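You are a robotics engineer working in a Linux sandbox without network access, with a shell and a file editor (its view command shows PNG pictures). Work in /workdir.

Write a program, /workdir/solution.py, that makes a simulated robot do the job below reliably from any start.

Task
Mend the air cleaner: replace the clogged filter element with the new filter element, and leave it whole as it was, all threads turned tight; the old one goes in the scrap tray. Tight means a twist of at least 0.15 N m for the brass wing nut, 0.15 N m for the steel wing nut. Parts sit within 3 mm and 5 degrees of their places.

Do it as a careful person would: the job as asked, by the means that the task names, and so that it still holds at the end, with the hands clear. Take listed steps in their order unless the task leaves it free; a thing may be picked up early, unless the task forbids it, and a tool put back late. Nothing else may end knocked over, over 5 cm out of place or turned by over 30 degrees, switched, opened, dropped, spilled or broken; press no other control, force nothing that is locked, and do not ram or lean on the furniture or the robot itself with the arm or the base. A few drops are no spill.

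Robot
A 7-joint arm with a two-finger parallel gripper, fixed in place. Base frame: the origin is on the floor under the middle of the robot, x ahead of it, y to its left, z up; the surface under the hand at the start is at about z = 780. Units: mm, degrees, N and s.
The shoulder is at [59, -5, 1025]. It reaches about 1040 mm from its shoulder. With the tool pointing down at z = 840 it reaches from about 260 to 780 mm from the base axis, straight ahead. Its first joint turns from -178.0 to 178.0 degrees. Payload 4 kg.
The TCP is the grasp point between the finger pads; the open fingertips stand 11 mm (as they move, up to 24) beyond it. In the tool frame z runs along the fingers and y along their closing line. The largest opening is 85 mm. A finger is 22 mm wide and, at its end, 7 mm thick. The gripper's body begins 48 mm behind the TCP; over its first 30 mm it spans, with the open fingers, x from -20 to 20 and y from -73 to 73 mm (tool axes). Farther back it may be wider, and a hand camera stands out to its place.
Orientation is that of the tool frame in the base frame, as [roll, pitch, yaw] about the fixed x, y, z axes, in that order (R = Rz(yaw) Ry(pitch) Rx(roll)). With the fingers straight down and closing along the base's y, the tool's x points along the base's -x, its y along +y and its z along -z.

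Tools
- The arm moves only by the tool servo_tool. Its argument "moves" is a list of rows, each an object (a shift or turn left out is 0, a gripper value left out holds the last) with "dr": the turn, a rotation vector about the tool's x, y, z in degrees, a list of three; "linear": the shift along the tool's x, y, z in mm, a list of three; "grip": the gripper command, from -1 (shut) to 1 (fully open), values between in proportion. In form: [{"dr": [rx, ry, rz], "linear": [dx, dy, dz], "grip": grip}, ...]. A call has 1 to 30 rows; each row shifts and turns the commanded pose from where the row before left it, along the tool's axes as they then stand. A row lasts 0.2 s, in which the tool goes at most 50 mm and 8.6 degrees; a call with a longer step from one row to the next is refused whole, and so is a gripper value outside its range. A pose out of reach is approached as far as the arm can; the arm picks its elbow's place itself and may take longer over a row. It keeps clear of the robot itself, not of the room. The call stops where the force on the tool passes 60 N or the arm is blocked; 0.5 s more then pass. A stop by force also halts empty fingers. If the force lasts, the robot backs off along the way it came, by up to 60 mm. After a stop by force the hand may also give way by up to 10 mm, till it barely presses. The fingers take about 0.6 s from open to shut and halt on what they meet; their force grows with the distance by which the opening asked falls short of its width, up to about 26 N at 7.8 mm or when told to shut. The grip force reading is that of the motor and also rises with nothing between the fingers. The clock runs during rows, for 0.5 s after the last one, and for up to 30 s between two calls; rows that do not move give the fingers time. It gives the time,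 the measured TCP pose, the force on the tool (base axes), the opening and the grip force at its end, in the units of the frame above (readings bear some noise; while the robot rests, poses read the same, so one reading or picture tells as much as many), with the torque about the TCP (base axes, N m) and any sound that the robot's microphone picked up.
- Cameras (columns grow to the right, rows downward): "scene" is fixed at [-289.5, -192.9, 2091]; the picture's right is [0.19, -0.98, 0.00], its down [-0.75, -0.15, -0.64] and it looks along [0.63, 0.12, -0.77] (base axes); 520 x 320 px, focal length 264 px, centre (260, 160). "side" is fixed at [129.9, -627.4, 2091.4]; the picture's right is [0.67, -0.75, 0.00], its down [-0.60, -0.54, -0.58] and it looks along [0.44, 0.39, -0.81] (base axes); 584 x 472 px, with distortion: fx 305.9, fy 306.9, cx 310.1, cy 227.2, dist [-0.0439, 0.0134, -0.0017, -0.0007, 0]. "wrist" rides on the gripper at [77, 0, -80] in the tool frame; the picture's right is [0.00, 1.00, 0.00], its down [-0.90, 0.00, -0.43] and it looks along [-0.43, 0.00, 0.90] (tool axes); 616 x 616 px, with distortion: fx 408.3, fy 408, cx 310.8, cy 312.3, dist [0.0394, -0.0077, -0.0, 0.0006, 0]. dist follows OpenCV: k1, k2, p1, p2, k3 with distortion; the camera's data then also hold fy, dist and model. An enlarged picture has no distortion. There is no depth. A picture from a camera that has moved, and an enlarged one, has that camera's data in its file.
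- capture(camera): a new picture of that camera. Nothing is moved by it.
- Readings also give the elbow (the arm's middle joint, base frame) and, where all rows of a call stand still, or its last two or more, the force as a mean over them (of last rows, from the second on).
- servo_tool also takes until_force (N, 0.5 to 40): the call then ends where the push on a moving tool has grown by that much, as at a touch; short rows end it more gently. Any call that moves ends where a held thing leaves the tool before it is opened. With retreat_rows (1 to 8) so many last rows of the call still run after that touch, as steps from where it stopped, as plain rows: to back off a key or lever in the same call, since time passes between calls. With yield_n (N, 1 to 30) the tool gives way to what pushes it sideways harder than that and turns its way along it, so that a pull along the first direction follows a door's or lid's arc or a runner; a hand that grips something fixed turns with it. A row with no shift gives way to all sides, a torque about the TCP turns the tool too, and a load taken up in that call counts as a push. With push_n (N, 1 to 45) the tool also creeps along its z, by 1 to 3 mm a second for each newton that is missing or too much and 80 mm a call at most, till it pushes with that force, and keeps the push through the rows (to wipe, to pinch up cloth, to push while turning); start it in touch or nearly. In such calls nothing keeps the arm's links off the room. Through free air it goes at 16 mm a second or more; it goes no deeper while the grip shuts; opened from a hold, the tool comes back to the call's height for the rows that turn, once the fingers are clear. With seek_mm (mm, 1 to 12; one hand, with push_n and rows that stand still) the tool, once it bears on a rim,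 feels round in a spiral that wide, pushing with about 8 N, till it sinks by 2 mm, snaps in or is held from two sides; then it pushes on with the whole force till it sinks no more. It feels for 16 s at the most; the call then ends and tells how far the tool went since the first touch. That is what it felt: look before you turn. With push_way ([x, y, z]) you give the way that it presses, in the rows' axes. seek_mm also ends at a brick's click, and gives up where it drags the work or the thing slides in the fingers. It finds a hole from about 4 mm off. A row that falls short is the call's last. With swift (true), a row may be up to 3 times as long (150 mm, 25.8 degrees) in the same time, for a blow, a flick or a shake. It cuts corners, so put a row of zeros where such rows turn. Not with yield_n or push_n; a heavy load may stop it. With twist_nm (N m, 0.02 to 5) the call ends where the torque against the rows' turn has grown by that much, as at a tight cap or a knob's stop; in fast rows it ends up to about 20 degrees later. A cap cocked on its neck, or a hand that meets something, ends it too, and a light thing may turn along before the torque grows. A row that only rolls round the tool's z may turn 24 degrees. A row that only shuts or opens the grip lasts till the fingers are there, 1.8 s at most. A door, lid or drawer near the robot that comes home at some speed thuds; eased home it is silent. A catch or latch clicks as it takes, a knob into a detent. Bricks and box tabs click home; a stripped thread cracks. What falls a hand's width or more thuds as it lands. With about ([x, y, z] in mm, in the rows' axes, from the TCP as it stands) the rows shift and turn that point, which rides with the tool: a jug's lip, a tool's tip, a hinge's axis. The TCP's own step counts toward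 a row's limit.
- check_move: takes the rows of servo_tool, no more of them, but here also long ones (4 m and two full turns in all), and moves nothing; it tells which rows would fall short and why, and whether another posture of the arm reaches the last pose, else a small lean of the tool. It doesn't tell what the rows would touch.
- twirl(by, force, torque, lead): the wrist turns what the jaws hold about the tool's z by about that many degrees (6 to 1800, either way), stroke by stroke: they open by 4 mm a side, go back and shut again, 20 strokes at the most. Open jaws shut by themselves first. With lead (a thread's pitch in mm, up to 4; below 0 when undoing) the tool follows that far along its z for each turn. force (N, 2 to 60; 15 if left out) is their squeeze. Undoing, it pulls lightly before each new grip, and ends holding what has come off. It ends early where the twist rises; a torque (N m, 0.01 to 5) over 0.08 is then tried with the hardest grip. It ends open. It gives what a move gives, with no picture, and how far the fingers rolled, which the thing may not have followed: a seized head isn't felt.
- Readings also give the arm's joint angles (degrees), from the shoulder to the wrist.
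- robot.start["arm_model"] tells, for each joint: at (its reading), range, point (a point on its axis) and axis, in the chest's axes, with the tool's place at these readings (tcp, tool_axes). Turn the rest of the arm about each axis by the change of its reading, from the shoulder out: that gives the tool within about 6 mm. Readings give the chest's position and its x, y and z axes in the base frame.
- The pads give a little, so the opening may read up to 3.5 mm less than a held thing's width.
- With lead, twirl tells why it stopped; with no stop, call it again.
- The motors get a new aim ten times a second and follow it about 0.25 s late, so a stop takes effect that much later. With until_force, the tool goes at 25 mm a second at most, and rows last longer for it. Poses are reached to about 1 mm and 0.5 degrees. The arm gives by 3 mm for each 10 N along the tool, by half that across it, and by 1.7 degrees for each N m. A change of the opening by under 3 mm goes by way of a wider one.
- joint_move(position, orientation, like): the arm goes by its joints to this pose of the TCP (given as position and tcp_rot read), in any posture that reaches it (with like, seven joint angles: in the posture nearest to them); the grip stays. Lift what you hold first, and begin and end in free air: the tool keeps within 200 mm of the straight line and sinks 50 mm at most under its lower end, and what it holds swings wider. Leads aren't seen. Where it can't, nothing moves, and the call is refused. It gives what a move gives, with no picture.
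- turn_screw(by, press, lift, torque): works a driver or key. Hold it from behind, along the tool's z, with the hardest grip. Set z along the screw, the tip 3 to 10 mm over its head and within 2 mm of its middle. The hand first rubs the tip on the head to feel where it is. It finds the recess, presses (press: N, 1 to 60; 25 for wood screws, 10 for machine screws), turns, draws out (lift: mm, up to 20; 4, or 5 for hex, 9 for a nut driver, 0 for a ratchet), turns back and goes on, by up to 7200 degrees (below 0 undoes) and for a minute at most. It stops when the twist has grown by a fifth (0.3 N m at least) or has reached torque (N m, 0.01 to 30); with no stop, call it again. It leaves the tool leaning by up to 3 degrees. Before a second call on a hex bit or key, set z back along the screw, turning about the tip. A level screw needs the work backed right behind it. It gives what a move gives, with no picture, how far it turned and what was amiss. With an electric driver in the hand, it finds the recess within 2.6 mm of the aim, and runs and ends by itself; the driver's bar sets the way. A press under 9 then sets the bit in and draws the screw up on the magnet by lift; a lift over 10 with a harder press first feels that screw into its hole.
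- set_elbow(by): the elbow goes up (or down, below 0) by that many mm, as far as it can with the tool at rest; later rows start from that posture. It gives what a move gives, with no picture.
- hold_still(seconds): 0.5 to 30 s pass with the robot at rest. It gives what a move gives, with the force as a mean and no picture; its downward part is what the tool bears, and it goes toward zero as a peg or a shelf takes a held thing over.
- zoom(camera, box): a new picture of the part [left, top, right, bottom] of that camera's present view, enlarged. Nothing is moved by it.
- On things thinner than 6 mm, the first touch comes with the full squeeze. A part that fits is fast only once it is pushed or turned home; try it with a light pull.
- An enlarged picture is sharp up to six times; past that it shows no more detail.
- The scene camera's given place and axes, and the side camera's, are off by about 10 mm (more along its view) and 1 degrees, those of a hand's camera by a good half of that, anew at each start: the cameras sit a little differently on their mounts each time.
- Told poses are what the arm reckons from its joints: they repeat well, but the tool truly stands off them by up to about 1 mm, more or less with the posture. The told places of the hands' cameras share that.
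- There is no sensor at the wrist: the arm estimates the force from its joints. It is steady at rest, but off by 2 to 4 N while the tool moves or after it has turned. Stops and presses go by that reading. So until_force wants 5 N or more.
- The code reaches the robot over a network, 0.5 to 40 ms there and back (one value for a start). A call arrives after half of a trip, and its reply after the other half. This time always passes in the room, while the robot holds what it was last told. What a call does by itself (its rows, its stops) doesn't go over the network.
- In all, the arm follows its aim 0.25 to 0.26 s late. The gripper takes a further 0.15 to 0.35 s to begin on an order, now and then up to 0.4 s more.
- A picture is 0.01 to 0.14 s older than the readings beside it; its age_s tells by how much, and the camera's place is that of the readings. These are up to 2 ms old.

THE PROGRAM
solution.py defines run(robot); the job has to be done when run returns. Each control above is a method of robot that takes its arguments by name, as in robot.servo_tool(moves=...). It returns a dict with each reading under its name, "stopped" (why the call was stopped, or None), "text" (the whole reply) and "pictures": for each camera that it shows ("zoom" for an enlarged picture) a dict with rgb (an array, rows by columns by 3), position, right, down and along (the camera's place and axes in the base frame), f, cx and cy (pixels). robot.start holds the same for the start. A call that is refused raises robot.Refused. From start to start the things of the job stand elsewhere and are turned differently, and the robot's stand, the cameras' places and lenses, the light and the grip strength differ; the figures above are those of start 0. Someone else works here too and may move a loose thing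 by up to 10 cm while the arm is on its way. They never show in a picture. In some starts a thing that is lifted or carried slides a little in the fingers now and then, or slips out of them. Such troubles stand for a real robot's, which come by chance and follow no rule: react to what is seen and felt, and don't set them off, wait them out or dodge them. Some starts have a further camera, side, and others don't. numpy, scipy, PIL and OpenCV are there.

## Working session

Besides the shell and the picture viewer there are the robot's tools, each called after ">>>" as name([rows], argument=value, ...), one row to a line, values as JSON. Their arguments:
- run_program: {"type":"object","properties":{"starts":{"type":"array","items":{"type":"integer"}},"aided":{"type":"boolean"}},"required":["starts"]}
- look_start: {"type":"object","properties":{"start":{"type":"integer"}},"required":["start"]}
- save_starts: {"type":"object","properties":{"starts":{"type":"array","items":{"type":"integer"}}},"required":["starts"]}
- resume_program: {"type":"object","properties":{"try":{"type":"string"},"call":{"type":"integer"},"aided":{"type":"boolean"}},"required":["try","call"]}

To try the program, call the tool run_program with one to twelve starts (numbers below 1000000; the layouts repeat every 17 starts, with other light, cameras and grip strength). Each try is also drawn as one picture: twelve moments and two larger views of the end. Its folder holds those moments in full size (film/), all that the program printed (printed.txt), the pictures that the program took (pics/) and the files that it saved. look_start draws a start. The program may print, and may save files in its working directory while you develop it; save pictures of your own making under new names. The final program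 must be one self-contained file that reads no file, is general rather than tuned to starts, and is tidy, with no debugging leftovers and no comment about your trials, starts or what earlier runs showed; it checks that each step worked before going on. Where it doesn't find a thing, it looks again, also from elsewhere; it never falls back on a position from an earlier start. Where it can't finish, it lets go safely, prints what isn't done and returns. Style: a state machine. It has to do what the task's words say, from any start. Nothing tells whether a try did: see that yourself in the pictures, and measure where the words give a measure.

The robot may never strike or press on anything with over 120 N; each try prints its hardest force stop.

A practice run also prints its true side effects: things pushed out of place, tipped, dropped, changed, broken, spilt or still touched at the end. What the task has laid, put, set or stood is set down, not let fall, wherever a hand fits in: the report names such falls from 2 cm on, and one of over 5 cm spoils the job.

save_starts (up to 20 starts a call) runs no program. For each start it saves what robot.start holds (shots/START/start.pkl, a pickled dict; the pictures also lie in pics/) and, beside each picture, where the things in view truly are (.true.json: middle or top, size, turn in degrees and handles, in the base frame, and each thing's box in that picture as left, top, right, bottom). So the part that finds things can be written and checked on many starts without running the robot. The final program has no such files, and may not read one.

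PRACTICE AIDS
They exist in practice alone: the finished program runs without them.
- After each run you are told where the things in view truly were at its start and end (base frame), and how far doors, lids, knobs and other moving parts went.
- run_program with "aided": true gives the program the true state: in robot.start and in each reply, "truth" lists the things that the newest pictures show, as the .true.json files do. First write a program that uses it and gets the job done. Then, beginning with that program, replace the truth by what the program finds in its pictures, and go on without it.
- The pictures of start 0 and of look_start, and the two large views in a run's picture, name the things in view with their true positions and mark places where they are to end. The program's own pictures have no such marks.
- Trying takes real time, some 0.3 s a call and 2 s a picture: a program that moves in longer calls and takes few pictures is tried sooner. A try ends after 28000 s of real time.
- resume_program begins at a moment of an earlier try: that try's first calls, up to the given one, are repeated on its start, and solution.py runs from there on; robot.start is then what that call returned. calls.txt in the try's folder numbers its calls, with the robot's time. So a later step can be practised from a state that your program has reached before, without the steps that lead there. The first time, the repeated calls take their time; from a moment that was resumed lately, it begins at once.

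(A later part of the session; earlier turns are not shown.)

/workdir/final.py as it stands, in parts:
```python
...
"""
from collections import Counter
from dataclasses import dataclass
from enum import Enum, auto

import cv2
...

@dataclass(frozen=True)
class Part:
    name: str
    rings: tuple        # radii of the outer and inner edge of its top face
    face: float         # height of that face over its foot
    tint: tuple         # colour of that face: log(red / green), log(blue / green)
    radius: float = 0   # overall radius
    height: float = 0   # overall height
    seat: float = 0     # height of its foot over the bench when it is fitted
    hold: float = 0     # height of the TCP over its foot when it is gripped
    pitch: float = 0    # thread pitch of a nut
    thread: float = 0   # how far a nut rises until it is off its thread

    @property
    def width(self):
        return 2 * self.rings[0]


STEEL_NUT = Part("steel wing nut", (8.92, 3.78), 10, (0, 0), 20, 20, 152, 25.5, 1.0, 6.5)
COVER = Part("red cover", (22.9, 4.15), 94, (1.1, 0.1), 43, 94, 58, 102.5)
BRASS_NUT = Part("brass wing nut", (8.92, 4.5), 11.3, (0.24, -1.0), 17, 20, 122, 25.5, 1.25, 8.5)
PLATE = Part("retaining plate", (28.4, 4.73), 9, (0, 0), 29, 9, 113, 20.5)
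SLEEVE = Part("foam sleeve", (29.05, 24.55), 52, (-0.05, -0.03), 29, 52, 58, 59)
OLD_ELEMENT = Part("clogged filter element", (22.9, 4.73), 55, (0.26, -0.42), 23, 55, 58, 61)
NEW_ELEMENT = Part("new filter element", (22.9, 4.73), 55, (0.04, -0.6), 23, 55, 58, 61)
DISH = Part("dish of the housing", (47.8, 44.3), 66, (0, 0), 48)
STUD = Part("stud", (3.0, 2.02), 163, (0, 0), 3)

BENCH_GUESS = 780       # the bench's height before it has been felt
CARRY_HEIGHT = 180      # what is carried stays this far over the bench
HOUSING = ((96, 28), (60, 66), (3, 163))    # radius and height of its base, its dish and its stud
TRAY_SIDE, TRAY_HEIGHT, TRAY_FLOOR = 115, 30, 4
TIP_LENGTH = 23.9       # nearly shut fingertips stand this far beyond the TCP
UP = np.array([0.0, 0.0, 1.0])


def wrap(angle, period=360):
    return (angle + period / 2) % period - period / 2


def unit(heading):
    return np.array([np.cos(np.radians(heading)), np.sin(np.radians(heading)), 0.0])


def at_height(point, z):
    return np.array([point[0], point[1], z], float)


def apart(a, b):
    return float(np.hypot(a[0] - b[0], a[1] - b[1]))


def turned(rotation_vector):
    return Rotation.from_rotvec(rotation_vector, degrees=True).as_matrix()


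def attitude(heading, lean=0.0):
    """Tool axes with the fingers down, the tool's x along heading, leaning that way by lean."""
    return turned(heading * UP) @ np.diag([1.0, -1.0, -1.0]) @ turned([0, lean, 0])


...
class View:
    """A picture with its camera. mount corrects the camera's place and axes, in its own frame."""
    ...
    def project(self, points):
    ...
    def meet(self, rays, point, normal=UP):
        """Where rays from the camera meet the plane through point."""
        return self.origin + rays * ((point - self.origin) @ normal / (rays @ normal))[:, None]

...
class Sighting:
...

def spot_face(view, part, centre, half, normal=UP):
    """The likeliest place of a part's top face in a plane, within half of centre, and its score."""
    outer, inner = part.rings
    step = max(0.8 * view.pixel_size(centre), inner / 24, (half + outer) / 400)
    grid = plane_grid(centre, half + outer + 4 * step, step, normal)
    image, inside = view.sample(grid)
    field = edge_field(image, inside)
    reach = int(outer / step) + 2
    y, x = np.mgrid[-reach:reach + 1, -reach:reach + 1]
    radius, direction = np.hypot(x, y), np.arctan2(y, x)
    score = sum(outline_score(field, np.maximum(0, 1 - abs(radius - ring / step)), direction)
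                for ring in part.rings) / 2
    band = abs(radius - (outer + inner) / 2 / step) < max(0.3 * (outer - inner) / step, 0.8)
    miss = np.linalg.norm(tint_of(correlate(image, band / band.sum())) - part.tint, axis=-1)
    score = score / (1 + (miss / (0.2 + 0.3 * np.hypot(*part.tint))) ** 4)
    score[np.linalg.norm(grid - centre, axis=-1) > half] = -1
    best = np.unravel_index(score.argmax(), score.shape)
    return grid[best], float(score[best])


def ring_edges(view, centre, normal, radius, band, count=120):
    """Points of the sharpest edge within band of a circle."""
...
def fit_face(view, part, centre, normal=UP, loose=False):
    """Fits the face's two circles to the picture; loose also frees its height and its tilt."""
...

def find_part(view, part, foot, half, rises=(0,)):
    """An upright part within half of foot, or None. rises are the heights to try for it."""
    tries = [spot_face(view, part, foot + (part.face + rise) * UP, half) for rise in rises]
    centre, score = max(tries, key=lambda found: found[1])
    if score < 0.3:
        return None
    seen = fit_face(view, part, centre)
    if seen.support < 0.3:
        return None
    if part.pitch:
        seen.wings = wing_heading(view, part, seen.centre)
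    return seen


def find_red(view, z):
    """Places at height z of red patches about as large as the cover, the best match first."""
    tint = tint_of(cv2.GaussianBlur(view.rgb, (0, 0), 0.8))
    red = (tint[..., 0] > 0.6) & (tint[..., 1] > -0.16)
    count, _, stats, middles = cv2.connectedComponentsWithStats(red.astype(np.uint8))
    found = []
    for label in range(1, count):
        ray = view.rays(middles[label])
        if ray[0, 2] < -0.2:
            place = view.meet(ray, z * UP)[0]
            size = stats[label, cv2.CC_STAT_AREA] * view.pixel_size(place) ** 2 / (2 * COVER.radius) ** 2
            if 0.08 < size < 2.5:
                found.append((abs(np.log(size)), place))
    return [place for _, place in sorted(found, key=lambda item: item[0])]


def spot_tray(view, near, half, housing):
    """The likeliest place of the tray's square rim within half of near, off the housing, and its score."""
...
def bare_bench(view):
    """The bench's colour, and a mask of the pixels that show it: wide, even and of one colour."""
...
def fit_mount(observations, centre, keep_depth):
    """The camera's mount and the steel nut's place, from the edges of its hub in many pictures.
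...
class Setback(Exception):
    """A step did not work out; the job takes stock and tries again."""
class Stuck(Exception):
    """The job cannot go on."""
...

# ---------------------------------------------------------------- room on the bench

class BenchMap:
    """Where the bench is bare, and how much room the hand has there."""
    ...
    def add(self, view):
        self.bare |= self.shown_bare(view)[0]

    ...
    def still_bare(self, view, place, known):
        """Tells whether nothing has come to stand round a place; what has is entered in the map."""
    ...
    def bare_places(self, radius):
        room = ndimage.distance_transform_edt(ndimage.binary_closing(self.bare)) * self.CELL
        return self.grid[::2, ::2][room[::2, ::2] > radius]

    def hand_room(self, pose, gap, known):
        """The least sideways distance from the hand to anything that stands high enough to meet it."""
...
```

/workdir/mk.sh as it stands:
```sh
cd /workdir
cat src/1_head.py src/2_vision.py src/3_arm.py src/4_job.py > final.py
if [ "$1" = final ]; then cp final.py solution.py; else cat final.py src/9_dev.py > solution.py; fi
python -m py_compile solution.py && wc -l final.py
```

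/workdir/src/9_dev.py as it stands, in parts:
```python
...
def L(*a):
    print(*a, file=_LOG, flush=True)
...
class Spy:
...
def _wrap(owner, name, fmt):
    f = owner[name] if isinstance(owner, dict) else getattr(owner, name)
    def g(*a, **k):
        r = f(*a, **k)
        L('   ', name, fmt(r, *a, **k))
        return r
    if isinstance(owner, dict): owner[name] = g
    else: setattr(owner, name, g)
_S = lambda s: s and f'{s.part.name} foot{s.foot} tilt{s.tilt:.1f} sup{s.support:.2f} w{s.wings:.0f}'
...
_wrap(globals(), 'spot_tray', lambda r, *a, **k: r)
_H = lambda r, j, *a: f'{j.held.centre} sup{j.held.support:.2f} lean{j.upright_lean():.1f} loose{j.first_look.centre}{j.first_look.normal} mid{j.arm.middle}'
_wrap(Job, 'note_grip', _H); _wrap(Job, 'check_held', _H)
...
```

```bash
cd /workdir; cp -r src src_v1; python - <<'E'
p='src/1_head.py'; s=open(p).read()
s=s.replace("from collections import Counter\nfrom dataclasses import dataclass\n","from collections import Counter\nfrom contextlib import suppress\nfrom dataclasses import dataclass, replace\n")
s=s.replace('''        return 2 * self.rings[0]
''','''        return 2 * self.rings[0]

    @property
    def thread_angle(self):
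        return 360 * self.thread / self.pitch
''')
open(p,'w').write(s)

p='src/2_vision.py'; s=open(p).read()
s=s.replace('''def spot_face(view, part, centre, half, normal=UP):
    """The likeliest place of a part's top face in a plane, within half of centre, and its score."""''','''def spot_face(view, part, centre, half, normal=UP, skip=()):
    """The likeliest place of a part's top face in a plane, within half of centre, and its score.

    What lies in line with one of the points in skip is passed over.
    """''')
s=s.replace('''    score[np.linalg.norm(grid - centre, axis=-1) > half] = -1
    best = np.unravel''','''    score[np.linalg.norm(grid - centre, axis=-1) > half] = -1
    for point in view.meet(np.reshape(skip, (-1, 3)) - view.origin, centre, normal):
        score[np.linalg.norm(grid - point, axis=-1) < outer + 3] = -1
    best = np.unravel''')
s=s.replace('''def find_part(view, part, foot, half, rises=(0,)):''','''def find_part(view, part, foot, half, rises=(0,), skip=()):''')
s=s.replace('''foot + (part.face + rise) * UP, half) for rise''','''foot + (part.face + rise) * UP, half, skip=skip) for rise''')
s=s.replace('''def find_red(view, z):''','''def crossing(origins, points):
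    """The point nearest to the lines that run from origins through points."""
    ways = [(point - origin) / np.linalg.norm(point - origin) for origin, point in zip(origins, points)]
    across = [np.eye(3) - np.outer(way, way) for way in ways]
    return np.linalg.lstsq(sum(across), sum(a @ origin for a, origin in zip(across, origins)), rcond=None)[0]


def find_red(view, z):''')
open(p,'w').write(s)

p='src/3_arm.py'; s=open(p).read()
old=s[s.index('@dataclass\nclass Pose'):s.index('# ---------------------------------------------------------------- room on the bench')]
new='''@dataclass
class Pose:
    position: np.ndarray
    heading: float
    lean: float = 0.0
    roll: float = 0.0

    @property
    def axes(self):
        return attitude(self.heading, self.lean) @ turned([self.roll, 0, 0])

    def shifted(self, shift):
        return replace(self, position=self.position + shift)

    def raised(self, rise):
        return self.shifted(rise * UP)

    def at(self, z):
        return self.raised(z - self.position[2])


class Arm:
    """Moves the hand and takes its pictures. position and axes are measured; aim is what it was told."""

    def __init__(self, robot):
        self.robot = robot
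        start = robot.start
        self.mount = np.zeros(6)
        self.white = np.ones(3)
        self.note(start)
        self.aim = self.measured()
        model = start["arm_model"]
        joints = np.array(model["point"], float)
        shoulder = at_height(joints[0], joints[1][2])
        self.shoulder = np.array(start["chest position"]) + shoulder @ np.array(start["chest axes"])
        self.span = np.linalg.norm(joints[3] - joints[1]) + np.linalg.norm(joints[5] - joints[3]) - 13
        self.hand_length = np.linalg.norm(model["tcp"] - joints[5])
        self.lens = start["pictures"]["wrist"]
        self.camera_place = (self.lens["position"] - self.position) @ self.axes
        self.camera_axes = self.axes.T @ View(self.lens).axes

    def note(self, reading):
        self.axes = Rotation.from_euler("xyz", reading["tcp_rot"], degrees=True).as_matrix()
        self.position = np.array(reading["position"], float)
        self.gap, self.moment, self.stopped = reading["finger_gap"], reading["moment"], reading["stopped"]

    def measured(self):
        heading, pitch, roll = Rotation.from_matrix(self.axes @ attitude(0)).as_euler("ZYX", degrees=True)
        return Pose(self.position, heading, -pitch, roll)

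    # ---- reach

    def bearing(self, point):
        """The direction from the shoulder to a point. The wrist is mid-range at that heading."""
        return float(np.degrees(np.arctan2(point[1] - self.shoulder[1], point[0] - self.shoulder[0])))

    def excess(self, pose):
        """By how much a pose lies too far out; zero or less where the arm reaches it."""
        wrist = pose.position - self.hand_length * pose.axes[:, 2] - self.shoulder
        return float(np.hypot(*wrist[:2]) - np.sqrt(max(self.span ** 2 - wrist[2] ** 2, 0)))

    def within_reach(self, pose):
        return pose.shifted(-max(self.excess(pose), 0) * unit(self.bearing(pose.position)))

    # ---- moves

    def swing_to(self, pose):
        """Goes to a pose by the joints, into a posture with the elbow up."""
        angles = Rotation.from_matrix(pose.axes).as_euler("xyz", degrees=True)
        self.note(self.robot.joint_move(position=pose.position.tolist(), orientation=angles.tolist(),
                                        like=[self.bearing(pose.position), 20, 0, 80, 0, 60, 0]))
        self.aim = self.measured() if self.stopped else pose

    def move(self, goal, step=35.0, gap=None, pivot=np.zeros(3), **options):
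        """Moves straight to goal, after setting the gap if one is given; tells whether it got there.

        The hand turns about pivot (tool frame), the way that keeps the wrist off its stops.
        """
        start = self.aim
        shift = goal.position - start.position + (goal.axes - start.axes) @ pivot
        before, after = self.bearing(start.position), self.bearing(goal.position)
        turn = wrap(after - before) + wrap(goal.heading - after) - wrap(start.heading - before)
        tip, roll, distance = goal.lean - start.lean, goal.roll - start.roll, np.linalg.norm(shift)
        turn_step = 12.0 if not (tip or roll or start.lean or start.roll) and distance < 10 else 7.5
        count = int(np.ceil(max(distance / step, np.linalg.norm([turn, tip, roll]) / turn_step - 0.05, 1)))

        def part_way(share):
            pose = Pose(start.position + share * shift, start.heading + share * turn,
                        start.lean + share * tip, start.roll + share * roll)
            return pose.shifted((start.axes - pose.axes) @ pivot)

        poses = [part_way(share) for share in np.linspace(0, 1, count + 1)]
        rows = [] if gap is None else [self.grip_row(gap)]
        for here, there in zip(poses, poses[1:]):
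            rotation = Rotation.from_matrix(here.axes.T @ there.axes).as_rotvec(degrees=True)
            rows.append({"linear": ((there.position - here.position) @ here.axes).round(4).tolist(),
                         "dr": rotation.round(4).tolist()})
        for first in range(0, len(rows), 30):
            self.note(self.robot.servo_tool(moves=rows[first:first + 30], **options))
            if self.stopped:
                now = self.measured()
                if "on the row's line" not in self.stopped:
                    self.aim = now
                elif distance > abs(turn):
                    self.aim = part_way((now.position - start.position) @ shift / distance ** 2)
                elif turn:
                    self.aim = part_way(0.5 + wrap(now.heading - start.heading - turn / 2) / turn)
                return False
        self.aim = replace(goal, heading=start.heading + turn)
        return True

    def go(self, goal, **options):
        """A move through free air. What it falls short by refines the reckoning of the aim."""
        if not self.move(goal, **options):
            raise Setback(f"a move was {self.stopped.split(';')[0]}")
        off = self.position - self.aim.position
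        if np.linalg.norm(off) > 8:
            self.aim = self.measured()
            raise Setback("the hand did not get to its goal")
        self.aim = self.aim.shifted((0.15 if np.linalg.norm(off) < 2 else 0.8) * off)

    def settle(self, goal):
        """Corrects the hand's place sideways, if it is further off than the joints' friction leaves it."""
        for _ in range(2):
            off = at_height(self.position - goal.position, 0)
            if np.linalg.norm(off) < 0.75:
                return
            self.aim = self.aim.shifted(0.6 * at_height(self.position - self.aim.position, 0))
            self.move(goal)

    def feel(self, z, force=8.0, step=4.0):
        """Moves the hand up or down to z at most; tells whether it met something on the way."""
        return not self.move(self.aim.at(z), step=step, until_force=force)

    def seek(self):
        """Presses down lightly and feels round until what the hand holds sinks into its place."""
        self.note(self.robot.servo_tool(moves=[{}, {}], push_n=12, seek_mm=3, push_way=(-UP @ self.axes).tolist()))
        self.aim = self.measured()

    @staticmethod
    def grip_row(gap):
        return {"grip": float(np.clip(gap / 42.5 - 1, -1, 1))}

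    def set_gap(self, gap):
        self.note(self.robot.servo_tool(moves=[self.grip_row(gap)]))

    # ---- senses

    def twist(self):
        """The torque about the vertical, as a mean of a few readings at rest."""
        readings = []
        for _ in range(4):
            self.note(self.robot.hold_still(seconds=0.5))
            readings.append(self.moment[2])
        return float(np.mean(readings))

    def look(self, centre=None, half=0.0):
        """A view from the hand's camera: whole, or enlarged to show half round centre."""
        box = None if centre is None else self.frame(centre, half)
        if box:
            picture = self.robot.zoom(camera="wrist", box=box)["pictures"]["zoom"]
        else:
            picture = self.robot.capture(camera="wrist")["pictures"]["wrist"]
        self.axes = View(picture).axes @ self.camera_axes.T
        return self.view_of(picture)

    def view_of(self, picture):
        """The picture as a view from where the hand's own readings put the camera."""
        pose = dict(zip(("right", "down", "along"), (self.axes @ self.camera_axes).T),
                    position=self.position + self.axes @ self.camera_place)
        return View({**picture, **pose}, self.mount, self.white)

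    def frame(self, centre, half):
        """The box of the camera's present view that shows half round centre; None if that is most of it."""
        expected = self.view_of(self.lens)
        size = np.array(expected.rgb.shape[1::-1])
        rim = expected.project(centre + half * np.array([unit(angle) for angle in range(0, 360, 30)]))
        reach = max(np.ptp(rim, axis=0).max() / 2 + 4, size.min() / 12)
        if reach > 0.42 * size.min():
            return None
        middle = np.clip((rim.min(0) + rim.max(0)) / 2, reach, size - reach)
        return [int(value) for value in (*(middle - reach), *(middle + reach))]


'''
s=s.replace(old,new); open(p,'w').write(s)
E
cat > src/4_job.py <<'E'
# ---------------------------------------------------------------- the job

class Place(Enum):
    STUD = auto()
    BENCH = auto()
    TRAY = auto()
    HAND = auto()
    ASTRAY = auto()     # upright, but on something else
    UNKNOWN = auto()


class State(Enum):
    FIND_CLEANER = auto()
    CALIBRATE = auto()
    MAP_BENCH = auto()
    NEXT_STEP = auto()
    TAKE_OFF = auto()
    SET_DOWN = auto()
    FETCH = auto()
    FIT = auto()
    START_THREAD = auto()
    SCREW_DOWN = auto()
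    TAKE_STOCK = auto()
    LOCATE = auto()
    INSPECT = auto()
    FINISH = auto()
    GIVE_UP = auto()
    DONE = auto()


STEPS = ((STEEL_NUT, Place.BENCH), (COVER, Place.BENCH), (BRASS_NUT, Place.BENCH), (PLATE, Place.BENCH),
         (SLEEVE, Place.BENCH), (OLD_ELEMENT, Place.TRAY), (NEW_ELEMENT, Place.STUD), (SLEEVE, Place.STUD),
         (PLATE, Place.STUD), (BRASS_NUT, Place.STUD), (COVER, Place.STUD), (STEEL_NUT, Place.STUD))
LEANS = (0, 8, 16, 24, 32, 40)
SURVEY_LEAN = 25        # the hand's camera looks straight down at this lean
PAD_MIDDLE = 14         # the pads bear on a part about this far beyond the TCP
STROKE_GAP = 50         # the fingers pass round a nut's wings at this opening
TRAY_SCORE = 0.55       # a square outline that scores this much is the tray
ENOUGH_TWIST = 0.25     # well over the 0.15 N m that is asked for
MOST_SETBACKS = 7       # for any one part


def pad_pose(part, foot, heading, lean=0.0):
    """The hand's pose when it grips a part that stands at foot."""
    pads = foot + (part.hold - PAD_MIDDLE + 11 * np.sin(np.radians(lean))) * UP
    return Pose(pads - PAD_MIDDLE * attitude(heading, lean)[:, 2], heading, lean)


def open_gap(part):
    return min(part.width + 18, 85)


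class Job:
    def __init__(self, robot):
        self.robot = robot
        self.arm = Arm(robot)
        self.steps = list(STEPS)
        self.bench_z = BENCH_GUESS
        self.bench = None
        self.stud = None            # where the stud's axis meets the bench
        self.tray = None
        self.place = {part: Place.STUD for part, _ in STEPS}
        self.place[NEW_ELEMENT] = Place.UNKNOWN
        self.foot = {}              # last seen places of the parts
        self.held = None            # top face of the held part, in the tool frame
        self.first_look = None      # that face as the loose fit saw it when it was gripped
        self.undone = {STEEL_NUT: 0.0, BRASS_NUT: 0.0}  # degrees by which a nut is off its seat
        self.tight = set()
        self.inspected = False
        self.setbacks = Counter()

    @property
    def part(self):
        return self.steps[0][0]

    @property
    def goal(self):
        return self.steps[0][1]

    def run(self):
        state = State.FIND_CLEANER
        while state is not State.DONE:
            try:
                state = getattr(self, state.name.lower())()
            except (Setback, self.robot.Refused) as setback:
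                print(f"Setback with the {self.part.name}: {setback}.")
                self.setbacks[self.part] += 1
                if self.setbacks[self.part] > MOST_SETBACKS:
                    state = State.GIVE_UP
                else:
                    state = State.TAKE_STOCK if self.bench else State.FIND_CLEANER
            except Stuck as reason:
                print(f"Stuck: {reason}.")
                state = State.GIVE_UP

    # ---- getting about

    def travel_height(self):
        """The hand's height at which it passes over the cleaner with what it holds."""
        hanging = max(self.arm.position[2] - self.held_face().foot[2], 24) if self.held else 24
        return self.bench_z + CARRY_HEIGHT + hanging

    def travel(self, goal, gap=None):
        """Rises clear of the things on the bench and goes across to above the goal."""
        arm, z = self.arm, self.travel_height()
        if arm.position[2] < z - 3:
            arm.go(arm.within_reach(arm.aim.at(z)), step=25)
        arm.go(arm.within_reach(goal.at(max(z, goal.position[2]))), gap=gap)

    def withdraw(self):
        """Draws the hand up gently from wherever it is; tells whether nothing held it back."""
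        arm, z = self.arm, self.travel_height()
        return arm.position[2] > z - 3 or arm.move(arm.within_reach(arm.aim.at(z)), step=5, until_force=15)

    def overhead_pose(self, point, lean=0.0):
        """A low pose that puts the hand's camera straight above a point."""
        heading = self.arm.bearing(point)
        return Pose(point - attitude(heading, lean) @ self.arm.camera_place, heading, lean).at(self.bench_z)

    def survey_pose(self, point):
        """A high pose from which the hand's camera looks straight down at a point."""
        arm = self.arm
        pose = self.overhead_pose(point, SURVEY_LEAN).at(self.bench_z + 320)
        outward = unit(pose.heading)
        return arm.within_reach(pose.shifted(max(300 - (pose.position - arm.shoulder) @ outward, 0) * outward))

    def surveys(self, point):
        """Wide views of a point and then of its surroundings."""
        out, side = unit(self.arm.bearing(point)), unit(self.arm.bearing(point) + 90)
        for forward, sideways in ((0, 0), (0, 220), (-140, 110), (-140, -110), (0, -220), (130, -110), (130, 110)):
            self.travel(self.survey_pose(point + forward * out + sideways * side))
            yield self.arm.look()

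    def known_things(self, without=None):
        """Rows of x, y, radius and height for the things of the job."""
        things = [(*self.stud[:2], *size) for size in HOUSING] + [(*self.tray[:2], TRAY_SIDE / 2, TRAY_FLOOR)]
        things += [(*(self.tray + 0.6 * TRAY_SIDE * unit(angle))[:2], 12, TRAY_HEIGHT) for angle in range(0, 360, 15)]
        for part, place in self.place.items():
            if part is not without and place is Place.STUD:
                things.append((*self.stud[:2], part.radius, part.seat + part.height))
            elif part is not without and place in (Place.BENCH, Place.TRAY):
                things.append((*self.foot[part][:2], part.radius, part.height))
        return np.array(things)

    def seat(self, part):
        return self.stud + part.seat * UP

    def stud_foot(self, part):
        """Where a part's foot is on the stud: on its seat, or as far up as a nut is undone."""
        return self.seat(part) + np.clip(self.undone.get(part, 0) / 360 * part.pitch, 0, part.thread) * UP

    def stud_leans(self, part):
        """The leans at which the arm can lift a part off the stud; a nut must turn upright."""
        clear, heading = self.stud + (STUD.face + 6) * UP, self.arm.bearing(self.stud)
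        leans = [lean for lean in (LEANS[:1] if part.pitch else LEANS)
                 if self.arm.excess(pad_pose(part, clear, heading, lean)) < 0]
        if not leans:
            raise Stuck("the air cleaner is out of reach")
        return leans

    def best_grip(self, part, foot, leans, wings=None):
        """The merit, the room and the pose of the best way to bring the hand to a part at foot."""
        arm, known, bearing = self.arm, self.known_things(part), self.arm.bearing(foot)
        known = known[self.bench_z + known[:, 3] > foot[2] + 8]
        best = (-np.inf, -np.inf, None)
        for heading in bearing + np.arange(-150, 151, 15) if wings is None else (wings, wings + 180):
            for lean in leans:
                pose, turn = pad_pose(part, foot, heading, lean), abs(wrap(heading - bearing))
                stretch = max(arm.excess(pose.raised(CARRY_HEIGHT)), 0)
                cost = 0.06 * turn + 0.6 * lean + 0.3 * stretch
                if turn < 160 and 25 - cost > best[0] and arm.excess(pose.raised(50)) < 0:
                    room = self.bench.hand_room(pose, open_gap(part), known)
                    if min(room, 25) - cost > best[0]:
                        best = (min(room, 25) - cost, room, pose)
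        return best

    def parking_place(self, part, lean):
        """A bare place near the cleaner with room for the hand, and the heading to use there."""
        places = self.bench.bare_places(part.radius + 12)
        out = np.linalg.norm(places[:, :2] - self.arm.shoulder[:2], axis=1)
        keep = (out > 300) & (out < 690)
        for x, y, radius, _ in self.known_things(part):
            keep &= np.linalg.norm(places[:, :2] - (x, y), axis=1) > radius + part.radius + 15
        places, out = places[keep], out[keep]
        cost = 0.04 * np.linalg.norm(places[:, :2] - self.stud[:2], axis=1) + 0.05 * np.maximum(out - 560, 0)
        # The hand will have to come to the tray and to the new element while this part is parked.
        wanted = part.radius + (105 if part.height > NEW_ELEMENT.hold else 70)
        for later in (self.tray, self.foot[NEW_ELEMENT]):
            cost += 0.6 * np.maximum(wanted - np.linalg.norm(places[:, :2] - later[:2], axis=1), 0)
        best = (-np.inf, None, None)
        for index in np.argsort(cost):
            if 25 - cost[index] < best[0]:
                break
            merit, room, pose = self.best_grip(part, places[index], [lean])
            if room > 0 and merit - cost[index] > best[0]:
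                best = (merit - cost[index], places[index], pose.heading)
        if best[1] is None:
            raise Stuck(f"there is no room on the bench for the {part.name}")
        return at_height(best[1], self.bench_z), best[2]

    def free_place(self, part):
        """A parking place that is still bare when the camera looks down on it, and the heading for it."""
        for _ in range(5):
            foot, heading = self.parking_place(part, self.upright_lean())
            self.travel(self.overhead_pose(foot))
            if self.bench.still_bare(self.arm.look(), foot, self.known_things(part)):
                return foot, heading
        raise Stuck(f"no place on the bench stays free for the {part.name}")

    # ---- looking

    def sight(self, part, foot, half, rises=(0,)):
        view = self.arm.look(foot + part.face * UP, half + part.radius + 6)
        return find_part(view, part, foot, half, rises)

    def pinpoint(self, part, foot):
        """Measures the place and the height of an upright part near foot from two sides, or gives None."""
        origins, centres = [], []
        for aside, half, rises in ((0, 30, range(-30, 31, 10)), (50, 14, range(-15, 16, 5))):
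            pose = self.overhead_pose(foot)
            self.travel(pose.shifted(aside * pose.axes[:, 1]))
            view = self.arm.look(foot + part.face * UP, half + part.radius + 6)
            seen = find_part(view, part, foot, half, rises)
            if seen is None:
                return None
            foot = seen.foot
            origins.append(view.origin)
            centres.append(seen.centre)
        seen = find_part(view, part, crossing(origins, centres) - part.face * UP, 2)
        return seen if seen and seen.support > 0.45 and seen.foot[2] > self.bench_z - 5 else None

    def search(self, part, near):
        """Looks for an upright part at any height, first round near and then further afield."""
        skip = [foot + other.face * UP for other, foot in self.foot.items()
                if self.place[other] in (Place.BENCH, Place.TRAY)]
        for view in self.surveys(at_height(near, self.bench_z)):
            for _ in range(2):
                lead = find_part(view, part, at_height(view.origin, self.bench_z), 340, range(0, 161, 20), skip)
                if lead is None:
                    break
                seen = self.pinpoint(part, lead.foot)
                if seen:
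                    return seen
                skip.append(lead.centre)
        return None

    def locate_tray(self):
        self.travel(self.overhead_pose(self.tray))
        tray, score = spot_tray(self.arm.look(), self.tray, 40, self.stud)
        views = self.surveys(self.tray)
        while score < TRAY_SCORE:
            view = next(views, None)
            if view is None:
                raise Stuck("the scrap tray was not found")
            tray, score = spot_tray(view, at_height(view.origin, self.bench_z), 300, self.stud)
        self.tray = tray

    def locate_stud(self):
        """Measures where the stud stands, with the camera straight above it."""
        base = COVER if self.place[COVER] is Place.STUD else DISH
        views = self.surveys(self.stud)
        while True:
            self.travel(self.overhead_pose(self.stud))
            seen = self.sight(base, self.seat(base), 10)
            if seen and apart(seen.centre, self.stud) < 8:
                tip = self.sight(STUD, at_height(seen.centre, self.bench_z), 5)
                self.stud = at_height((tip or seen).centre, self.bench_z)
                return
            view = next(views, None)
            if view is None:
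                raise Stuck("the stud was not found")
            seen = find_part(view, base, self.seat(base), 150)
            if seen:
                self.stud = at_height(seen.centre, self.bench_z)

    def place_at(self, part, foot):
        """What an upright part with its foot there stands on."""
        height = foot[2] - self.bench_z
        if apart(foot, self.stud) < 4 and abs(height - part.seat - part.thread / 2) < part.thread / 2 + 3:
            return Place.STUD
        if height < TRAY_FLOOR + 4 and apart(foot, self.tray) < (TRAY_SIDE + part.width) / 2 - 2:
            return Place.TRAY
        return Place.BENCH if height < 4 else Place.ASTRAY

    # ---- holding

    def in_hand(self, seen):
        axes = self.arm.axes
        return Sighting(seen.part, (seen.centre - self.arm.position) @ axes, seen.normal @ axes, seen.support)

    def held_face(self):
        """The top face of the held part as it stands now, in the base frame."""
        axes = self.arm.axes
        return Sighting(self.held.part, self.arm.position + axes @ self.held.centre, axes @ self.held.normal, 1.0)

    def carrying(self):
        return self.place[self.part] is Place.HAND and self.arm.gap > 2

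    def gripping(self, part):
        return -4.5 < self.arm.gap - part.width < 3

    def shut_on(self, part):
        self.arm.set_gap(0)
        if not self.gripping(part):
            raise Setback(f"the fingers shut to {self.arm.gap:.0f} mm")

    def note_grip(self, part, foot):
        """Notes how a gripped part, which stands upright at foot, sits in the fingers."""
        view = self.arm.look(foot + part.face * UP, part.radius + 12)
        seen = find_part(view, part, foot, 4)
        if seen is None:
            raise Setback("it is not seen between the fingers")
        self.held = self.in_hand(seen)
        self.first_look = self.in_hand(fit_face(view, part, seen.centre, loose=True))

    def check_held(self):
        """Looks at the held part and follows it if it has slid; tells whether it is held as it should be."""
        arm, part = self.arm, self.held.part
        if not self.carrying():
            raise Setback("it has left the hand")
        view = arm.look(self.held_face().centre, part.radius + 12)
        expected = self.held_face()
        seen = fit_face(view, part, expected.centre, expected.normal)
        if seen.support > 0.8 * self.held.support and np.linalg.norm(seen.centre - expected.centre) < 0.4:
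            return True
        tries = [(*spot_face(view, part, expected.centre - drop * UP, 12, normal), normal)
                 for drop in (-6, -3, 0, 3, 6, 10)
                 for normal in (turned(tilt * arm.axes[:, 1]) @ expected.normal for tilt in (-24, -12, 0, 12, 24))]
        centre, _, normal = max(tries, key=lambda found: found[1])
        seen = self.in_hand(fit_face(view, part, centre, normal, loose=True))
        if seen.support < 0.35:
            return False
        normal = self.held.normal + (seen.normal - self.first_look.normal) * [1, 0, 1]
        self.held = Sighting(part, self.held.centre + seen.centre - self.first_look.centre,
                             normal / np.linalg.norm(normal), self.held.support)
        self.first_look = seen
        return self.gripping(part)

    def upright_lean(self):
        """The lean of the hand at which the held part stands upright; a slight one is left out."""
        lean = float(np.degrees(np.arctan2(self.held.normal[0], -self.held.normal[2])))
        return 0.0 if abs(lean) < (3 if self.held.part.pitch else 0.7) else lean

    def holding_pose(self, foot, heading):
        """The pose of the hand that stands the held part at foot."""
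        lean = self.upright_lean()
        return Pose(foot + self.held.part.face * UP - attitude(heading, lean) @ self.held.centre, heading, lean)

    def feel_to(self, foot, **options):
        """Moves the held part up or down to the height of foot at most; tells whether it met something."""
        return self.arm.feel(self.arm.position[2] + foot[2] - self.held_face().foot[2], **options)

    def let_go(self, place, foot):
        """Opens the fingers, draws them up and makes sure that the part stands at foot."""
        part, self.held = self.part, None
        self.place[part], self.foot[part] = place, foot
        self.arm.set_gap(open_gap(part))
        self.arm.go(self.arm.aim.raised(45), step=15)
        seen = self.sight(part, foot, 12)
        if seen is None or apart(seen.foot, foot) > (3.5 if place is Place.STUD else 15):
            raise Setback("it does not stand where it was put")
        self.foot[part] = seen.foot

    def close_in(self, part, foot, heading, lean):
        """Hovers over a part, looks at it closely, lowers the open fingers round it and grips it."""
        arm = self.arm
        hover = pad_pose(part, foot, heading, lean).raised(42)
        self.travel(hover, gap=min(part.width + 24, 85))
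        if arm.position[2] > hover.position[2] + 3:
            arm.go(hover, step=5, until_force=12)
        seen = self.sight(part, foot, 10)
        if seen is None:
            raise Setback("it is not where it was")
        if part.pitch:
            heading += wrap(seen.wings - heading, 180)
        pose = pad_pose(part, seen.foot, heading, lean)
        arm.go(pose.raised(27), gap=open_gap(part))
        arm.go(pose, step=5, until_force=10)
        arm.settle(pose)
        self.shut_on(part)
        self.note_grip(part, seen.foot)

    def grip_on_stud(self, part):
        heading = self.arm.bearing(self.stud)
        if part.pitch:
            self.travel(self.overhead_pose(self.stud))
            seen = self.sight(part, self.stud_foot(part), 10)
            if seen is None:
                raise Setback("it is not seen on the stud")
            self.stud = at_height(seen.centre, self.bench_z)
            heading += wrap(seen.wings - heading + 45, 180) - 45
        self.close_in(part, self.stud_foot(part), heading, self.stud_leans(part)[0])

    def lift(self):
        """Draws the held part gently up from what it stands on, and clear of the stud if it is on it."""
        arm, part, foot = self.arm, self.held.part, self.held_face().foot
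        self.place[part] = Place.HAND
        self.tight.discard(part)
        on_stud = apart(foot, self.stud) < 4
        clear = self.stud + (STUD.face + 6) * UP if on_stud else foot + 25 * UP
        for _ in range(4):
            if on_stud:
                arm.settle(self.holding_pose(at_height(self.stud, self.held_face().foot[2]), arm.aim.heading))
            caught = self.feel_to(clear, force=14, step=5)
            if not self.carrying():
                raise Setback("it has left the hand")
            if not caught:
                return
            arm.move(arm.aim.raised(-2))
        raise Setback("it does not come up")

    # ---- the nuts

    def turn_nut(self, part, angle, press=0.0, **options):
        """Turns the gripped nut anticlockwise by angle, following its thread; tells whether it got there."""
        arm = self.arm
        start, undone = arm.aim.heading, self.undone[part]
        self.undone[part] += angle
        goal = self.holding_pose(self.stud_foot(part) - press * UP, start + angle)
        whole = arm.move(goal, pivot=self.held.centre, **options)
        done = angle if whole else angle / 2 + wrap(arm.aim.heading - start - angle / 2)
        self.undone[part] = undone + done
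        return whole

    def regrip(self, part, heading):
        """Opens, turns the hand round the nut and grips it again."""
        self.arm.go(pad_pose(part, self.stud_foot(part), heading), gap=STROKE_GAP)
        self.shut_on(part)
        self.held = self.in_hand(Sighting(part, self.stud_foot(part) + part.face * UP, UP, 1.0))

    def comes_free(self):
        """Pulls lightly at the gripped nut and tells whether it follows."""
        arm = self.arm
        before = arm.position[2]
        arm.move(arm.aim.at(before + 4), step=2)
        return arm.position[2] - before > 1.0

    def unscrew(self, part):
        """Turns a gripped nut anticlockwise by half turns until it comes off its thread."""
        arm, bearing = self.arm, self.arm.bearing(self.stud)
        if self.undone[part] > 0.75 * part.thread_angle and self.comes_free():
            return
        for _ in range(int(part.thread_angle / 180) + 12):
            whole = self.turn_nut(part, (bearing + 90 - arm.aim.heading) % 360, twist_nm=0.8)
            if (not whole or self.undone[part] > 0.75 * part.thread_angle) and self.comes_free():
                self.note_grip(part, self.held_face().foot)
                return
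            if not self.gripping(part):
                raise Setback("the fingers have lost it")
            self.regrip(part, arm.aim.heading - (180 if wrap(arm.aim.heading - bearing) > 45 else 0))
        raise Setback("it does not come off its thread")

    def is_tight(self):
        """Lets go of the nut and tells whether it had been bearing enough twist."""
        held = self.arm.twist()
        self.arm.set_gap(STROKE_GAP)
        return held - self.arm.twist() > ENOUGH_TWIST

    # ---- states

    def find_cleaner(self):
        """Finds the red cover in the first pictures, or else by looking round, and then its nut."""
        arm = self.arm
        arm.mount = np.zeros(6)
        z = self.bench_z + COVER.seat + 0.6 * COVER.height
        pictures = self.robot.start["pictures"]
        leads = [place for name in ("wrist", "side", "scene") if name in pictures
                 for place in find_red(View(pictures[name]), z) if 250 < apart(place, arm.shoulder) < 850]
        leads += [arm.shoulder + 550 * unit(bearing) for bearing in (0, -35, -70, -105, 35, 70, 105)]
        if arm.position[2] < self.bench_z + 300:
            arm.go(arm.within_reach(arm.aim.at(self.bench_z + 300)), gap=85)
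        for lead in leads:
            arm.swing_to(self.survey_pose(lead))
            view = arm.look()
            for place in find_red(view, z)[:2]:
                if apart(place, arm.shoulder) > 850:
                    continue
                if apart(place, view.origin) > 60:
                    arm.go(self.survey_pose(place))
                    view = arm.look()
                colour, _ = bare_bench(View(view.picture))
                arm.white = colour / colour.mean()
                seen = self.sight(STEEL_NUT, at_height(place, self.bench_z + STEEL_NUT.seat), 40, range(-24, 25, 8))
                if seen:
                    self.stud = at_height(seen.centre, self.bench_z)
                    return State.CALIBRATE
        raise Stuck("the air cleaner was not found")

    def calibrate(self):
        """Finds how the hand's camera really sits, from views of the steel nut and a touch on the cover."""
        arm, nut = self.arm, STEEL_NUT
        bearing = arm.bearing(self.stud)
        centre = self.seat(nut) + nut.face * UP
        observations = []

        def observe(turn, back, aside, height):
            heading = bearing + turn
            position = centre + height * UP - back * unit(heading) + aside * unit(heading + 90)
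            arm.go(arm.within_reach(Pose(position, heading)))
            view = arm.look(centre, 38)
            seen = find_part(view, nut, centre - nut.face * UP, 22, range(-18, 19, 6))
            if seen:
                edges = ring_edges(view, seen.centre, UP, nut.rings[0], 1.2)
                observations.append((view.picture, view.project(edges)))
            return seen

        views = ((0, 77, 0, 130), (0, 77, 60, 70), (0, 77, -60, 70), (80, 10, 0, 70), (-80, 10, 0, 70))
        sightings = [observe(*view) for view in views]
        if len(observations) < 4 or sightings[0] is None:
            raise Setback("it was seen too seldom")
        arm.mount, centre, misfit = fit_mount(observations, centre, keep_depth=True)
        if misfit > 0.6:
            raise Setback("the views of it disagree")
        above = Pose(centre + 45 * UP, bearing + wrap(sightings[0].wings - bearing + 45, 180) - 45)
        arm.go(above, gap=26)
        if not arm.feel(centre[2] - 10, force=7, step=2):
            raise Setback("the cover under it was not felt")
        self.bench_z = arm.position[2] - TIP_LENGTH - nut.seat
        centre = at_height(centre, self.bench_z + nut.seat + nut.face)
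        arm.go(above.at(centre[2] + 42), gap=60)
        arm.mount, centre, _ = fit_mount(observations, centre, keep_depth=False)
        for view in ((-90, 0, 0, 42), (0, 0, 0, 42), (90, 0, 0, 42), (0, 77, 0, 42)):
            observe(*view)
        arm.mount, centre, misfit = fit_mount(observations, centre, keep_depth=False)
        if misfit > 0.4:
            raise Setback("the views of it disagree")
        self.stud = at_height(centre, self.bench_z)
        return State.MAP_BENCH

    def map_bench(self):
        """Finds the tray, the new element and the bare parts of the bench."""
        bench, trays, elements = BenchMap(self.stud, unit(self.arm.bearing(self.stud))), [], []
        self.arm.set_gap(85)
        for count, view in enumerate(self.surveys(self.stud), 1):
            bench.add(view)
            below = at_height(view.origin, self.bench_z)
            trays.append(spot_tray(view, below, 300, self.stud))
            elements.append(find_part(view, NEW_ELEMENT, below, 380))
            tray, score = max(trays, key=lambda found: found[1])
            element = max(filter(None, elements), key=lambda seen: seen.support, default=None)
            if count >= 5 and score > TRAY_SCORE and element:
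                self.tray, self.foot[NEW_ELEMENT], self.place[NEW_ELEMENT] = tray, element.foot, Place.BENCH
                bench.finish(self.known_things())
                self.bench = bench
                return State.NEXT_STEP
        raise Stuck("the scrap tray was not found" if element else "the new filter element was not found")

    def next_step(self):
        """Drops the steps that are done and picks the state for the next one."""
        while self.steps and self.place[self.part] is self.goal and (
                self.goal is not Place.STUD or not self.part.pitch or self.part in self.tight):
            self.steps.pop(0)
        if not self.steps:
            return State.FINISH if self.inspected else State.INSPECT
        place, to_stud = self.place[self.part], self.goal is Place.STUD
        if place is Place.HAND:
            return State.FIT if to_stud else State.SET_DOWN
        if place is Place.STUD:
            return State.SCREW_DOWN if to_stud else State.TAKE_OFF
        return State.LOCATE if place is Place.UNKNOWN else State.FETCH

    def take_off(self):
        """Grips the topmost part on the stud, unscrews it if it is a nut, and lifts it off."""
        part = self.part
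        self.grip_on_stud(part)
        if part.pitch:
            self.unscrew(part)
        self.lift()
        return State.NEXT_STEP

    def set_down(self):
        """Sets the held part down in the tray or on a bare place of the bench."""
        arm, part = self.arm, self.part
        if self.goal is Place.TRAY:
            self.locate_tray()
            foot = self.tray + TRAY_FLOOR * UP
            pose = self.best_grip(part, foot, [self.upright_lean()])[2]
            if pose is None:
                raise Stuck("the scrap tray is out of reach")
            heading = pose.heading
        else:
            foot, heading = self.free_place(part)
        self.travel(self.holding_pose(foot, heading))
        arm.go(self.holding_pose(foot + 60 * UP, heading), step=5, until_force=12)
        self.check_held()
        touched = not arm.move(self.holding_pose(foot + 12 * UP, heading), step=5, until_force=10)
        touched = touched or self.feel_to(foot - 10 * UP, force=6, step=2)
        if not self.carrying():
            raise Setback("it has left the hand")
        if not touched or self.held_face().foot[2] > foot[2] + 20:
            raise Setback("it did not come to stand where it should")
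        self.let_go(self.goal, foot)
        return State.NEXT_STEP

    def fetch(self):
        """Picks up a part that stands apart from the cleaner."""
        part = self.part
        self.travel(self.overhead_pose(self.foot[part]))
        seen = self.sight(part, self.foot[part], 30)
        if seen is None:
            raise Setback("it is not where it was")
        self.foot[part] = seen.foot
        pose = self.best_grip(part, seen.foot, self.stud_leans(part), seen.wings if part.pitch else None)[2]
        if pose is None:
            raise Stuck(f"the {part.name} is out of reach")
        self.close_in(part, seen.foot, pose.heading, pose.lean)
        self.lift()
        return State.NEXT_STEP

    def fit(self):
        """Lowers the held part over the stud on to its seat, or a nut on to its thread."""
        arm, part = self.arm, self.part
        self.locate_stud()
        heading = arm.bearing(self.stud) + (90 if part.pitch else 0)
        self.travel(self.holding_pose(self.stud, heading))
        if not self.check_held():
            raise Setback("it sits badly in the fingers")
        pose = self.holding_pose(self.stud + (STUD.face + 4) * UP, heading)
        arm.go(pose, step=5, until_force=10)
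        arm.settle(pose)
        rest = self.seat(part) + part.thread * UP
        for seeks_left in (2, 1, 0):
            met = self.feel_to(rest - 8 * UP, force=9)
            high = self.held_face().foot[2] - rest[2]
            if not self.carrying():
                raise Setback("it has left the hand")
            if high < 2.5 or not seeks_left:
                break
            arm.seek()
        if not met or high > 4:
            raise Setback(f"it stops {high:.1f} mm over its seat")
        if part.pitch:
            self.place[part], self.undone[part] = Place.STUD, part.thread_angle
            return State.START_THREAD
        self.let_go(Place.STUD, rest)
        return State.NEXT_STEP

    def start_thread(self):
        """Presses the gripped nut on to its thread and turns it until it has caught."""
        arm, part, bearing = self.arm, self.part, self.arm.bearing(self.stud)
        for _ in range(6):
            self.undone[part] = part.thread_angle
            self.turn_nut(part, 0, press=3)
            self.turn_nut(part, -((arm.aim.heading - bearing + 90) % 360), press=3, twist_nm=0.8)
            caught = not self.comes_free()
            self.turn_nut(part, 0)
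            if caught:
                return State.SCREW_DOWN
            self.regrip(part, arm.aim.heading + (180 if wrap(arm.aim.heading - bearing) < -45 else 0))
        raise Setback("it does not catch its thread")

    def screw_down(self):
        """Runs the nut down its thread by half turns, and near its seat in small steps, until it is tight."""
        arm, part, bearing = self.arm, self.part, self.arm.bearing(self.stud)
        if not self.held:
            self.grip_on_stud(part)
            if self.comes_free():
                return State.START_THREAD
            self.turn_nut(part, 0)
        while self.undone[part] > -part.thread_angle:
            left = wrap(arm.aim.heading - bearing) + 90
            if left < 3:
                self.regrip(part, arm.aim.heading + 180)
                continue
            whole = self.turn_nut(part, -left if self.undone[part] > 540 else -min(left, 22.5), twist_nm=0.5)
            if not whole or arm.gap > part.width + 0.7:
                if self.is_tight():
                    break
                self.shut_on(part)
        else:
            raise Setback("it does not get tight")
        if self.undone[part] > 900:
            self.steps.insert(0, (part, Place.BENCH))
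            raise Setback("it is tight well above its seat")
        self.undone[part] = 0.0
        self.tight.add(part)
        self.let_go(Place.STUD, self.seat(part))
        return State.NEXT_STEP

    def take_stock(self):
        """Gets the hand clear after a setback. A part that it does not hold is looked for anew."""
        arm, part = self.arm, self.part
        if self.carrying() and self.withdraw() and self.carrying():
            if self.goal is Place.STUD and self.setbacks[part] % 2 == 0:
                self.steps.insert(0, (part, Place.BENCH))
            return State.NEXT_STEP
        if self.place[part] is Place.HAND:
            self.foot[part] = at_height(arm.position, self.bench_z)
        elif self.place[part] is Place.STUD:
            self.foot[part] = self.stud_foot(part)
        self.place[part], self.held = Place.UNKNOWN, None
        arm.set_gap(max(arm.gap, open_gap(part)))
        if not self.withdraw():
            raise Setback("the hand is held back")
        return State.NEXT_STEP

    def locate(self):
        """Finds a part that has fallen or has been moved, and tells what it stands on."""
        part = self.part
        self.arm.set_gap(85)
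        seen = self.pinpoint(part, self.foot[part]) or self.search(part, self.foot[part])
        if seen is None:
            raise Stuck(f"the {part.name} was not found")
        if seen.foot[2] > self.bench_z + part.seat - 5:
            self.locate_stud()
        elif self.goal is Place.TRAY:
            self.locate_tray()
        place = self.place[part] = self.place_at(part, seen.foot)
        floors = {Place.BENCH: self.bench_z, Place.TRAY: self.bench_z + TRAY_FLOOR}
        self.foot[part] = at_height(seen.foot, floors.get(place, seen.foot[2]))
        if place is Place.STUD and part.pitch:
            self.undone[part] = max(seen.foot[2] - self.seat(part)[2], 0) / part.pitch * 360
        return State.NEXT_STEP

    def inspect(self):
        """Has the two things that show the finished work looked at once more."""
        self.inspected = True
        self.steps = [(OLD_ELEMENT, Place.TRAY), (STEEL_NUT, Place.STUD)]
        self.place[OLD_ELEMENT] = self.place[STEEL_NUT] = Place.UNKNOWN
        return State.NEXT_STEP

    def finish(self):
        with suppress(Setback, self.robot.Refused):
            self.travel(self.survey_pose(self.stud))
        print("Done: the new element is in, both nuts are tight and the old element is in the scrap tray.")
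        return State.DONE

    def give_up(self):
        """Sets down what is held, takes the hand clear and tells what is left undone."""
        arm = self.arm
        for part, goal in self.steps:
            print(f"Not done: the {part.name} to the {goal.name.lower()}.")
        with suppress(Setback, Stuck, self.robot.Refused):
            if self.carrying() and self.withdraw():
                self.steps.insert(0, (self.part, Place.BENCH))
                self.set_down()
        with suppress(self.robot.Refused):
            if self.carrying():
                arm.feel(self.bench_z)
            self.held = None
            arm.set_gap(max(arm.gap, open_gap(self.part)))
            self.withdraw()
        return State.DONE


def run(robot):
    Job(robot).run()
E
python - <<'E'
p='/workdir/src/9_dev.py'; s=open(p).read()
s=s[:s.index("_H = lambda")]+'''_H = lambda r, j, *a: f'{r} {j.held.centre} sup{j.held.support:.2f} lean{j.upright_lean():.1f} loose{j.first_look.centre}{j.first_look.normal}'
_wrap(Job, 'note_grip', _H); _wrap(Job, 'check_held', _H)
_wrap(Job, 'parking_place', lambda r, *a: r)
_wrap(Job, 'pinpoint', lambda r, *a: _S(r))
_wrap(Job, 'is_tight', lambda r, j: f'{r} undone{j.undone[j.part]:.0f}')
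_wrap(Job, 'comes_free', lambda r, j: f'{r} undone{j.undone[j.part]:.0f}')
_wrap(BenchMap, 'still_bare', lambda r, *a: r)
_wrap(Arm, 'twist', lambda r, *a: round(r, 2))
import pickle as _pk, zlib as _z, base64 as _b64
def _enc(o):
    if isinstance(o, Part): return ('@P', o.name)
    if isinstance(o, Enum): return ('@E', type(o).__name__, o.name)
    if isinstance(o, Counter): return ('@C', [(_enc(k), v) for k, v in o.items()])
    if isinstance(o, dict): return ('@D', [(_enc(k), _enc(v)) for k, v in o.items()])
    if isinstance(o, (list, tuple, set)): return ('@L', type(o).__name__, [_enc(x) for x in o])
    if type(o).__name__ in ('Job', 'Arm', 'BenchMap', 'Pose', 'Sighting'):
        return ('@O', type(o).__name__, {k: _enc(np.zeros(v.shape[:2] + (3,), np.uint8) if 0 else v) for k, v in o.__dict__.items() if k != 'robot'})
    if isinstance(o, np.ndarray) and o.dtype == np.uint8 and o.ndim == 3: return ('@Z', o.shape)
    return o
def _dec(o):
    if not (isinstance(o, tuple) and o and isinstance(o[0], str) and o[0][:1] == '@'): return o
    k = o[0]
    if k == '@P': return [v for v in globals().values() if isinstance(v, Part) and v.name == o[1]][0]
    if k == '@E': return globals()[o[1]][o[2]]
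    if k == '@C': return Counter({_dec(a): b for a, b in o[1]})
    if k == '@D': return {_dec(a): _dec(b) for a, b in o[1]}
    if k == '@L': return {'list': list, 'tuple': tuple, 'set': set}[o[1]](_dec(x) for x in o[2])
    if k == '@Z': return np.zeros(o[1], np.uint8)
    x = object.__new__(globals()[o[1]]); x.__dict__.update({a: _dec(b) for a, b in o[2].items()}); return x
_RESUME = None
_HOOK = None
for _st in State:
    if hasattr(Job, _st.name.lower()):
        def _mk(f, n):
            def g(self):
                if n != 'NEXT_STEP':
                    L('==', n, _time.strftime('%H:%M:%S'), self.steps[0][0].name if self.steps else '', 'call', self.robot.n, 'bench', round(self.bench_z, 1), 'stud', self.stud)
                    if self.bench: open(f'st_{self.robot.n}_{n}.z', 'wb').write(_z.compress(_pk.dumps((n, _enc(self)))))
                try:
                    r = _HOOK(self, n) if _HOOK else None
                    return r or f(self)
                except Exception as e:
                    L('!!', type(e).__name__, e); raise
            return g
        setattr(Job, _st.name.lower(), _mk(getattr(Job, _st.name.lower()), _st.name))
_print = print
_seen_nd = []
def print(*a, **k):
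    if str(a[0]).startswith('Not done'):
        _seen_nd.append(1)
        if len(_seen_nd) > 1: return
    _print(*a, **k)
def run(robot):
    spy = Spy(robot)
    try:
        if _RESUME:
            n, e = _pk.loads(_z.decompress(_b64.b64decode(_RESUME))); job = _dec(e); job.robot = job.arm.robot = spy; spy.n = _RESUME_CALL
            real = Job.find_cleaner
            def first(self):
                Job.find_cleaner = real; return State[n]
            Job.find_cleaner = first
        else: job = Job(spy)
        job.run()
    except Exception:
        L(traceback.format_exc()); print(traceback.format_exc()[-900:])
    print('calls', spy.n, 'pics', spy.pics, 'cpu', round(_time.process_time()))
'''
open(p,'w').write(s)
E
cat > res.sh <<'E'
# usage: res.sh run call STATE [extra.py]
cd /workdir; sh mk.sh
python - "$1" "$2" "$3" <<'P'
import sys,base64
r,c,s=sys.argv[1:4]
open('solution.py','a').write(f"\n_RESUME={base64.b64encode(open(f'runs/{r}/st_{c}_{s}.z','rb').read())!r}\n_RESUME_CALL={c}\n")
P
[ -n "$4" ] && cat "$4" >> solution.py; python -m py_compile solution.py
E
sh mk.sh; python - <<'E'
from final import *
for h,l,r in ((30,20,0.4),(-150,-10,-0.3),(170,0,0)):
    a=Arm.__new__(Arm); a.axes=Pose(np.zeros(3),h,l,r).axes; a.position=np.zeros(3); print(a.measured())
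E
python -m pyflakes final.py 2>/dev/null; grep -h "twist\|stopped in row" runs/01[01]*/calls.txt runs/01[012]*/printed.txt 2>/dev/null | grep -o "stopped in row.*" | sed 's/[0-9]\+/N/g' | sort | uniq -c | sort -rn | head -5 | cut -c1-250
```

```text
1375 final.py
Pose(position=array([0., 0., 0.]), heading=np.float64(29.999999999999993), lean=np.float64(19.99999999999999), roll=np.float64(0.4000000000000006))
Pose(position=array([0., 0., 0.]), heading=np.float64(-149.99999999999997), lean=np.float64(-10.000000000000002), roll=np.float64(-0.29999999999999405))
Pose(position=array([0., 0., 0.]), heading=np.float64(170.0), lean=np.float64(-0.0), roll=np.float64(0.0))
```

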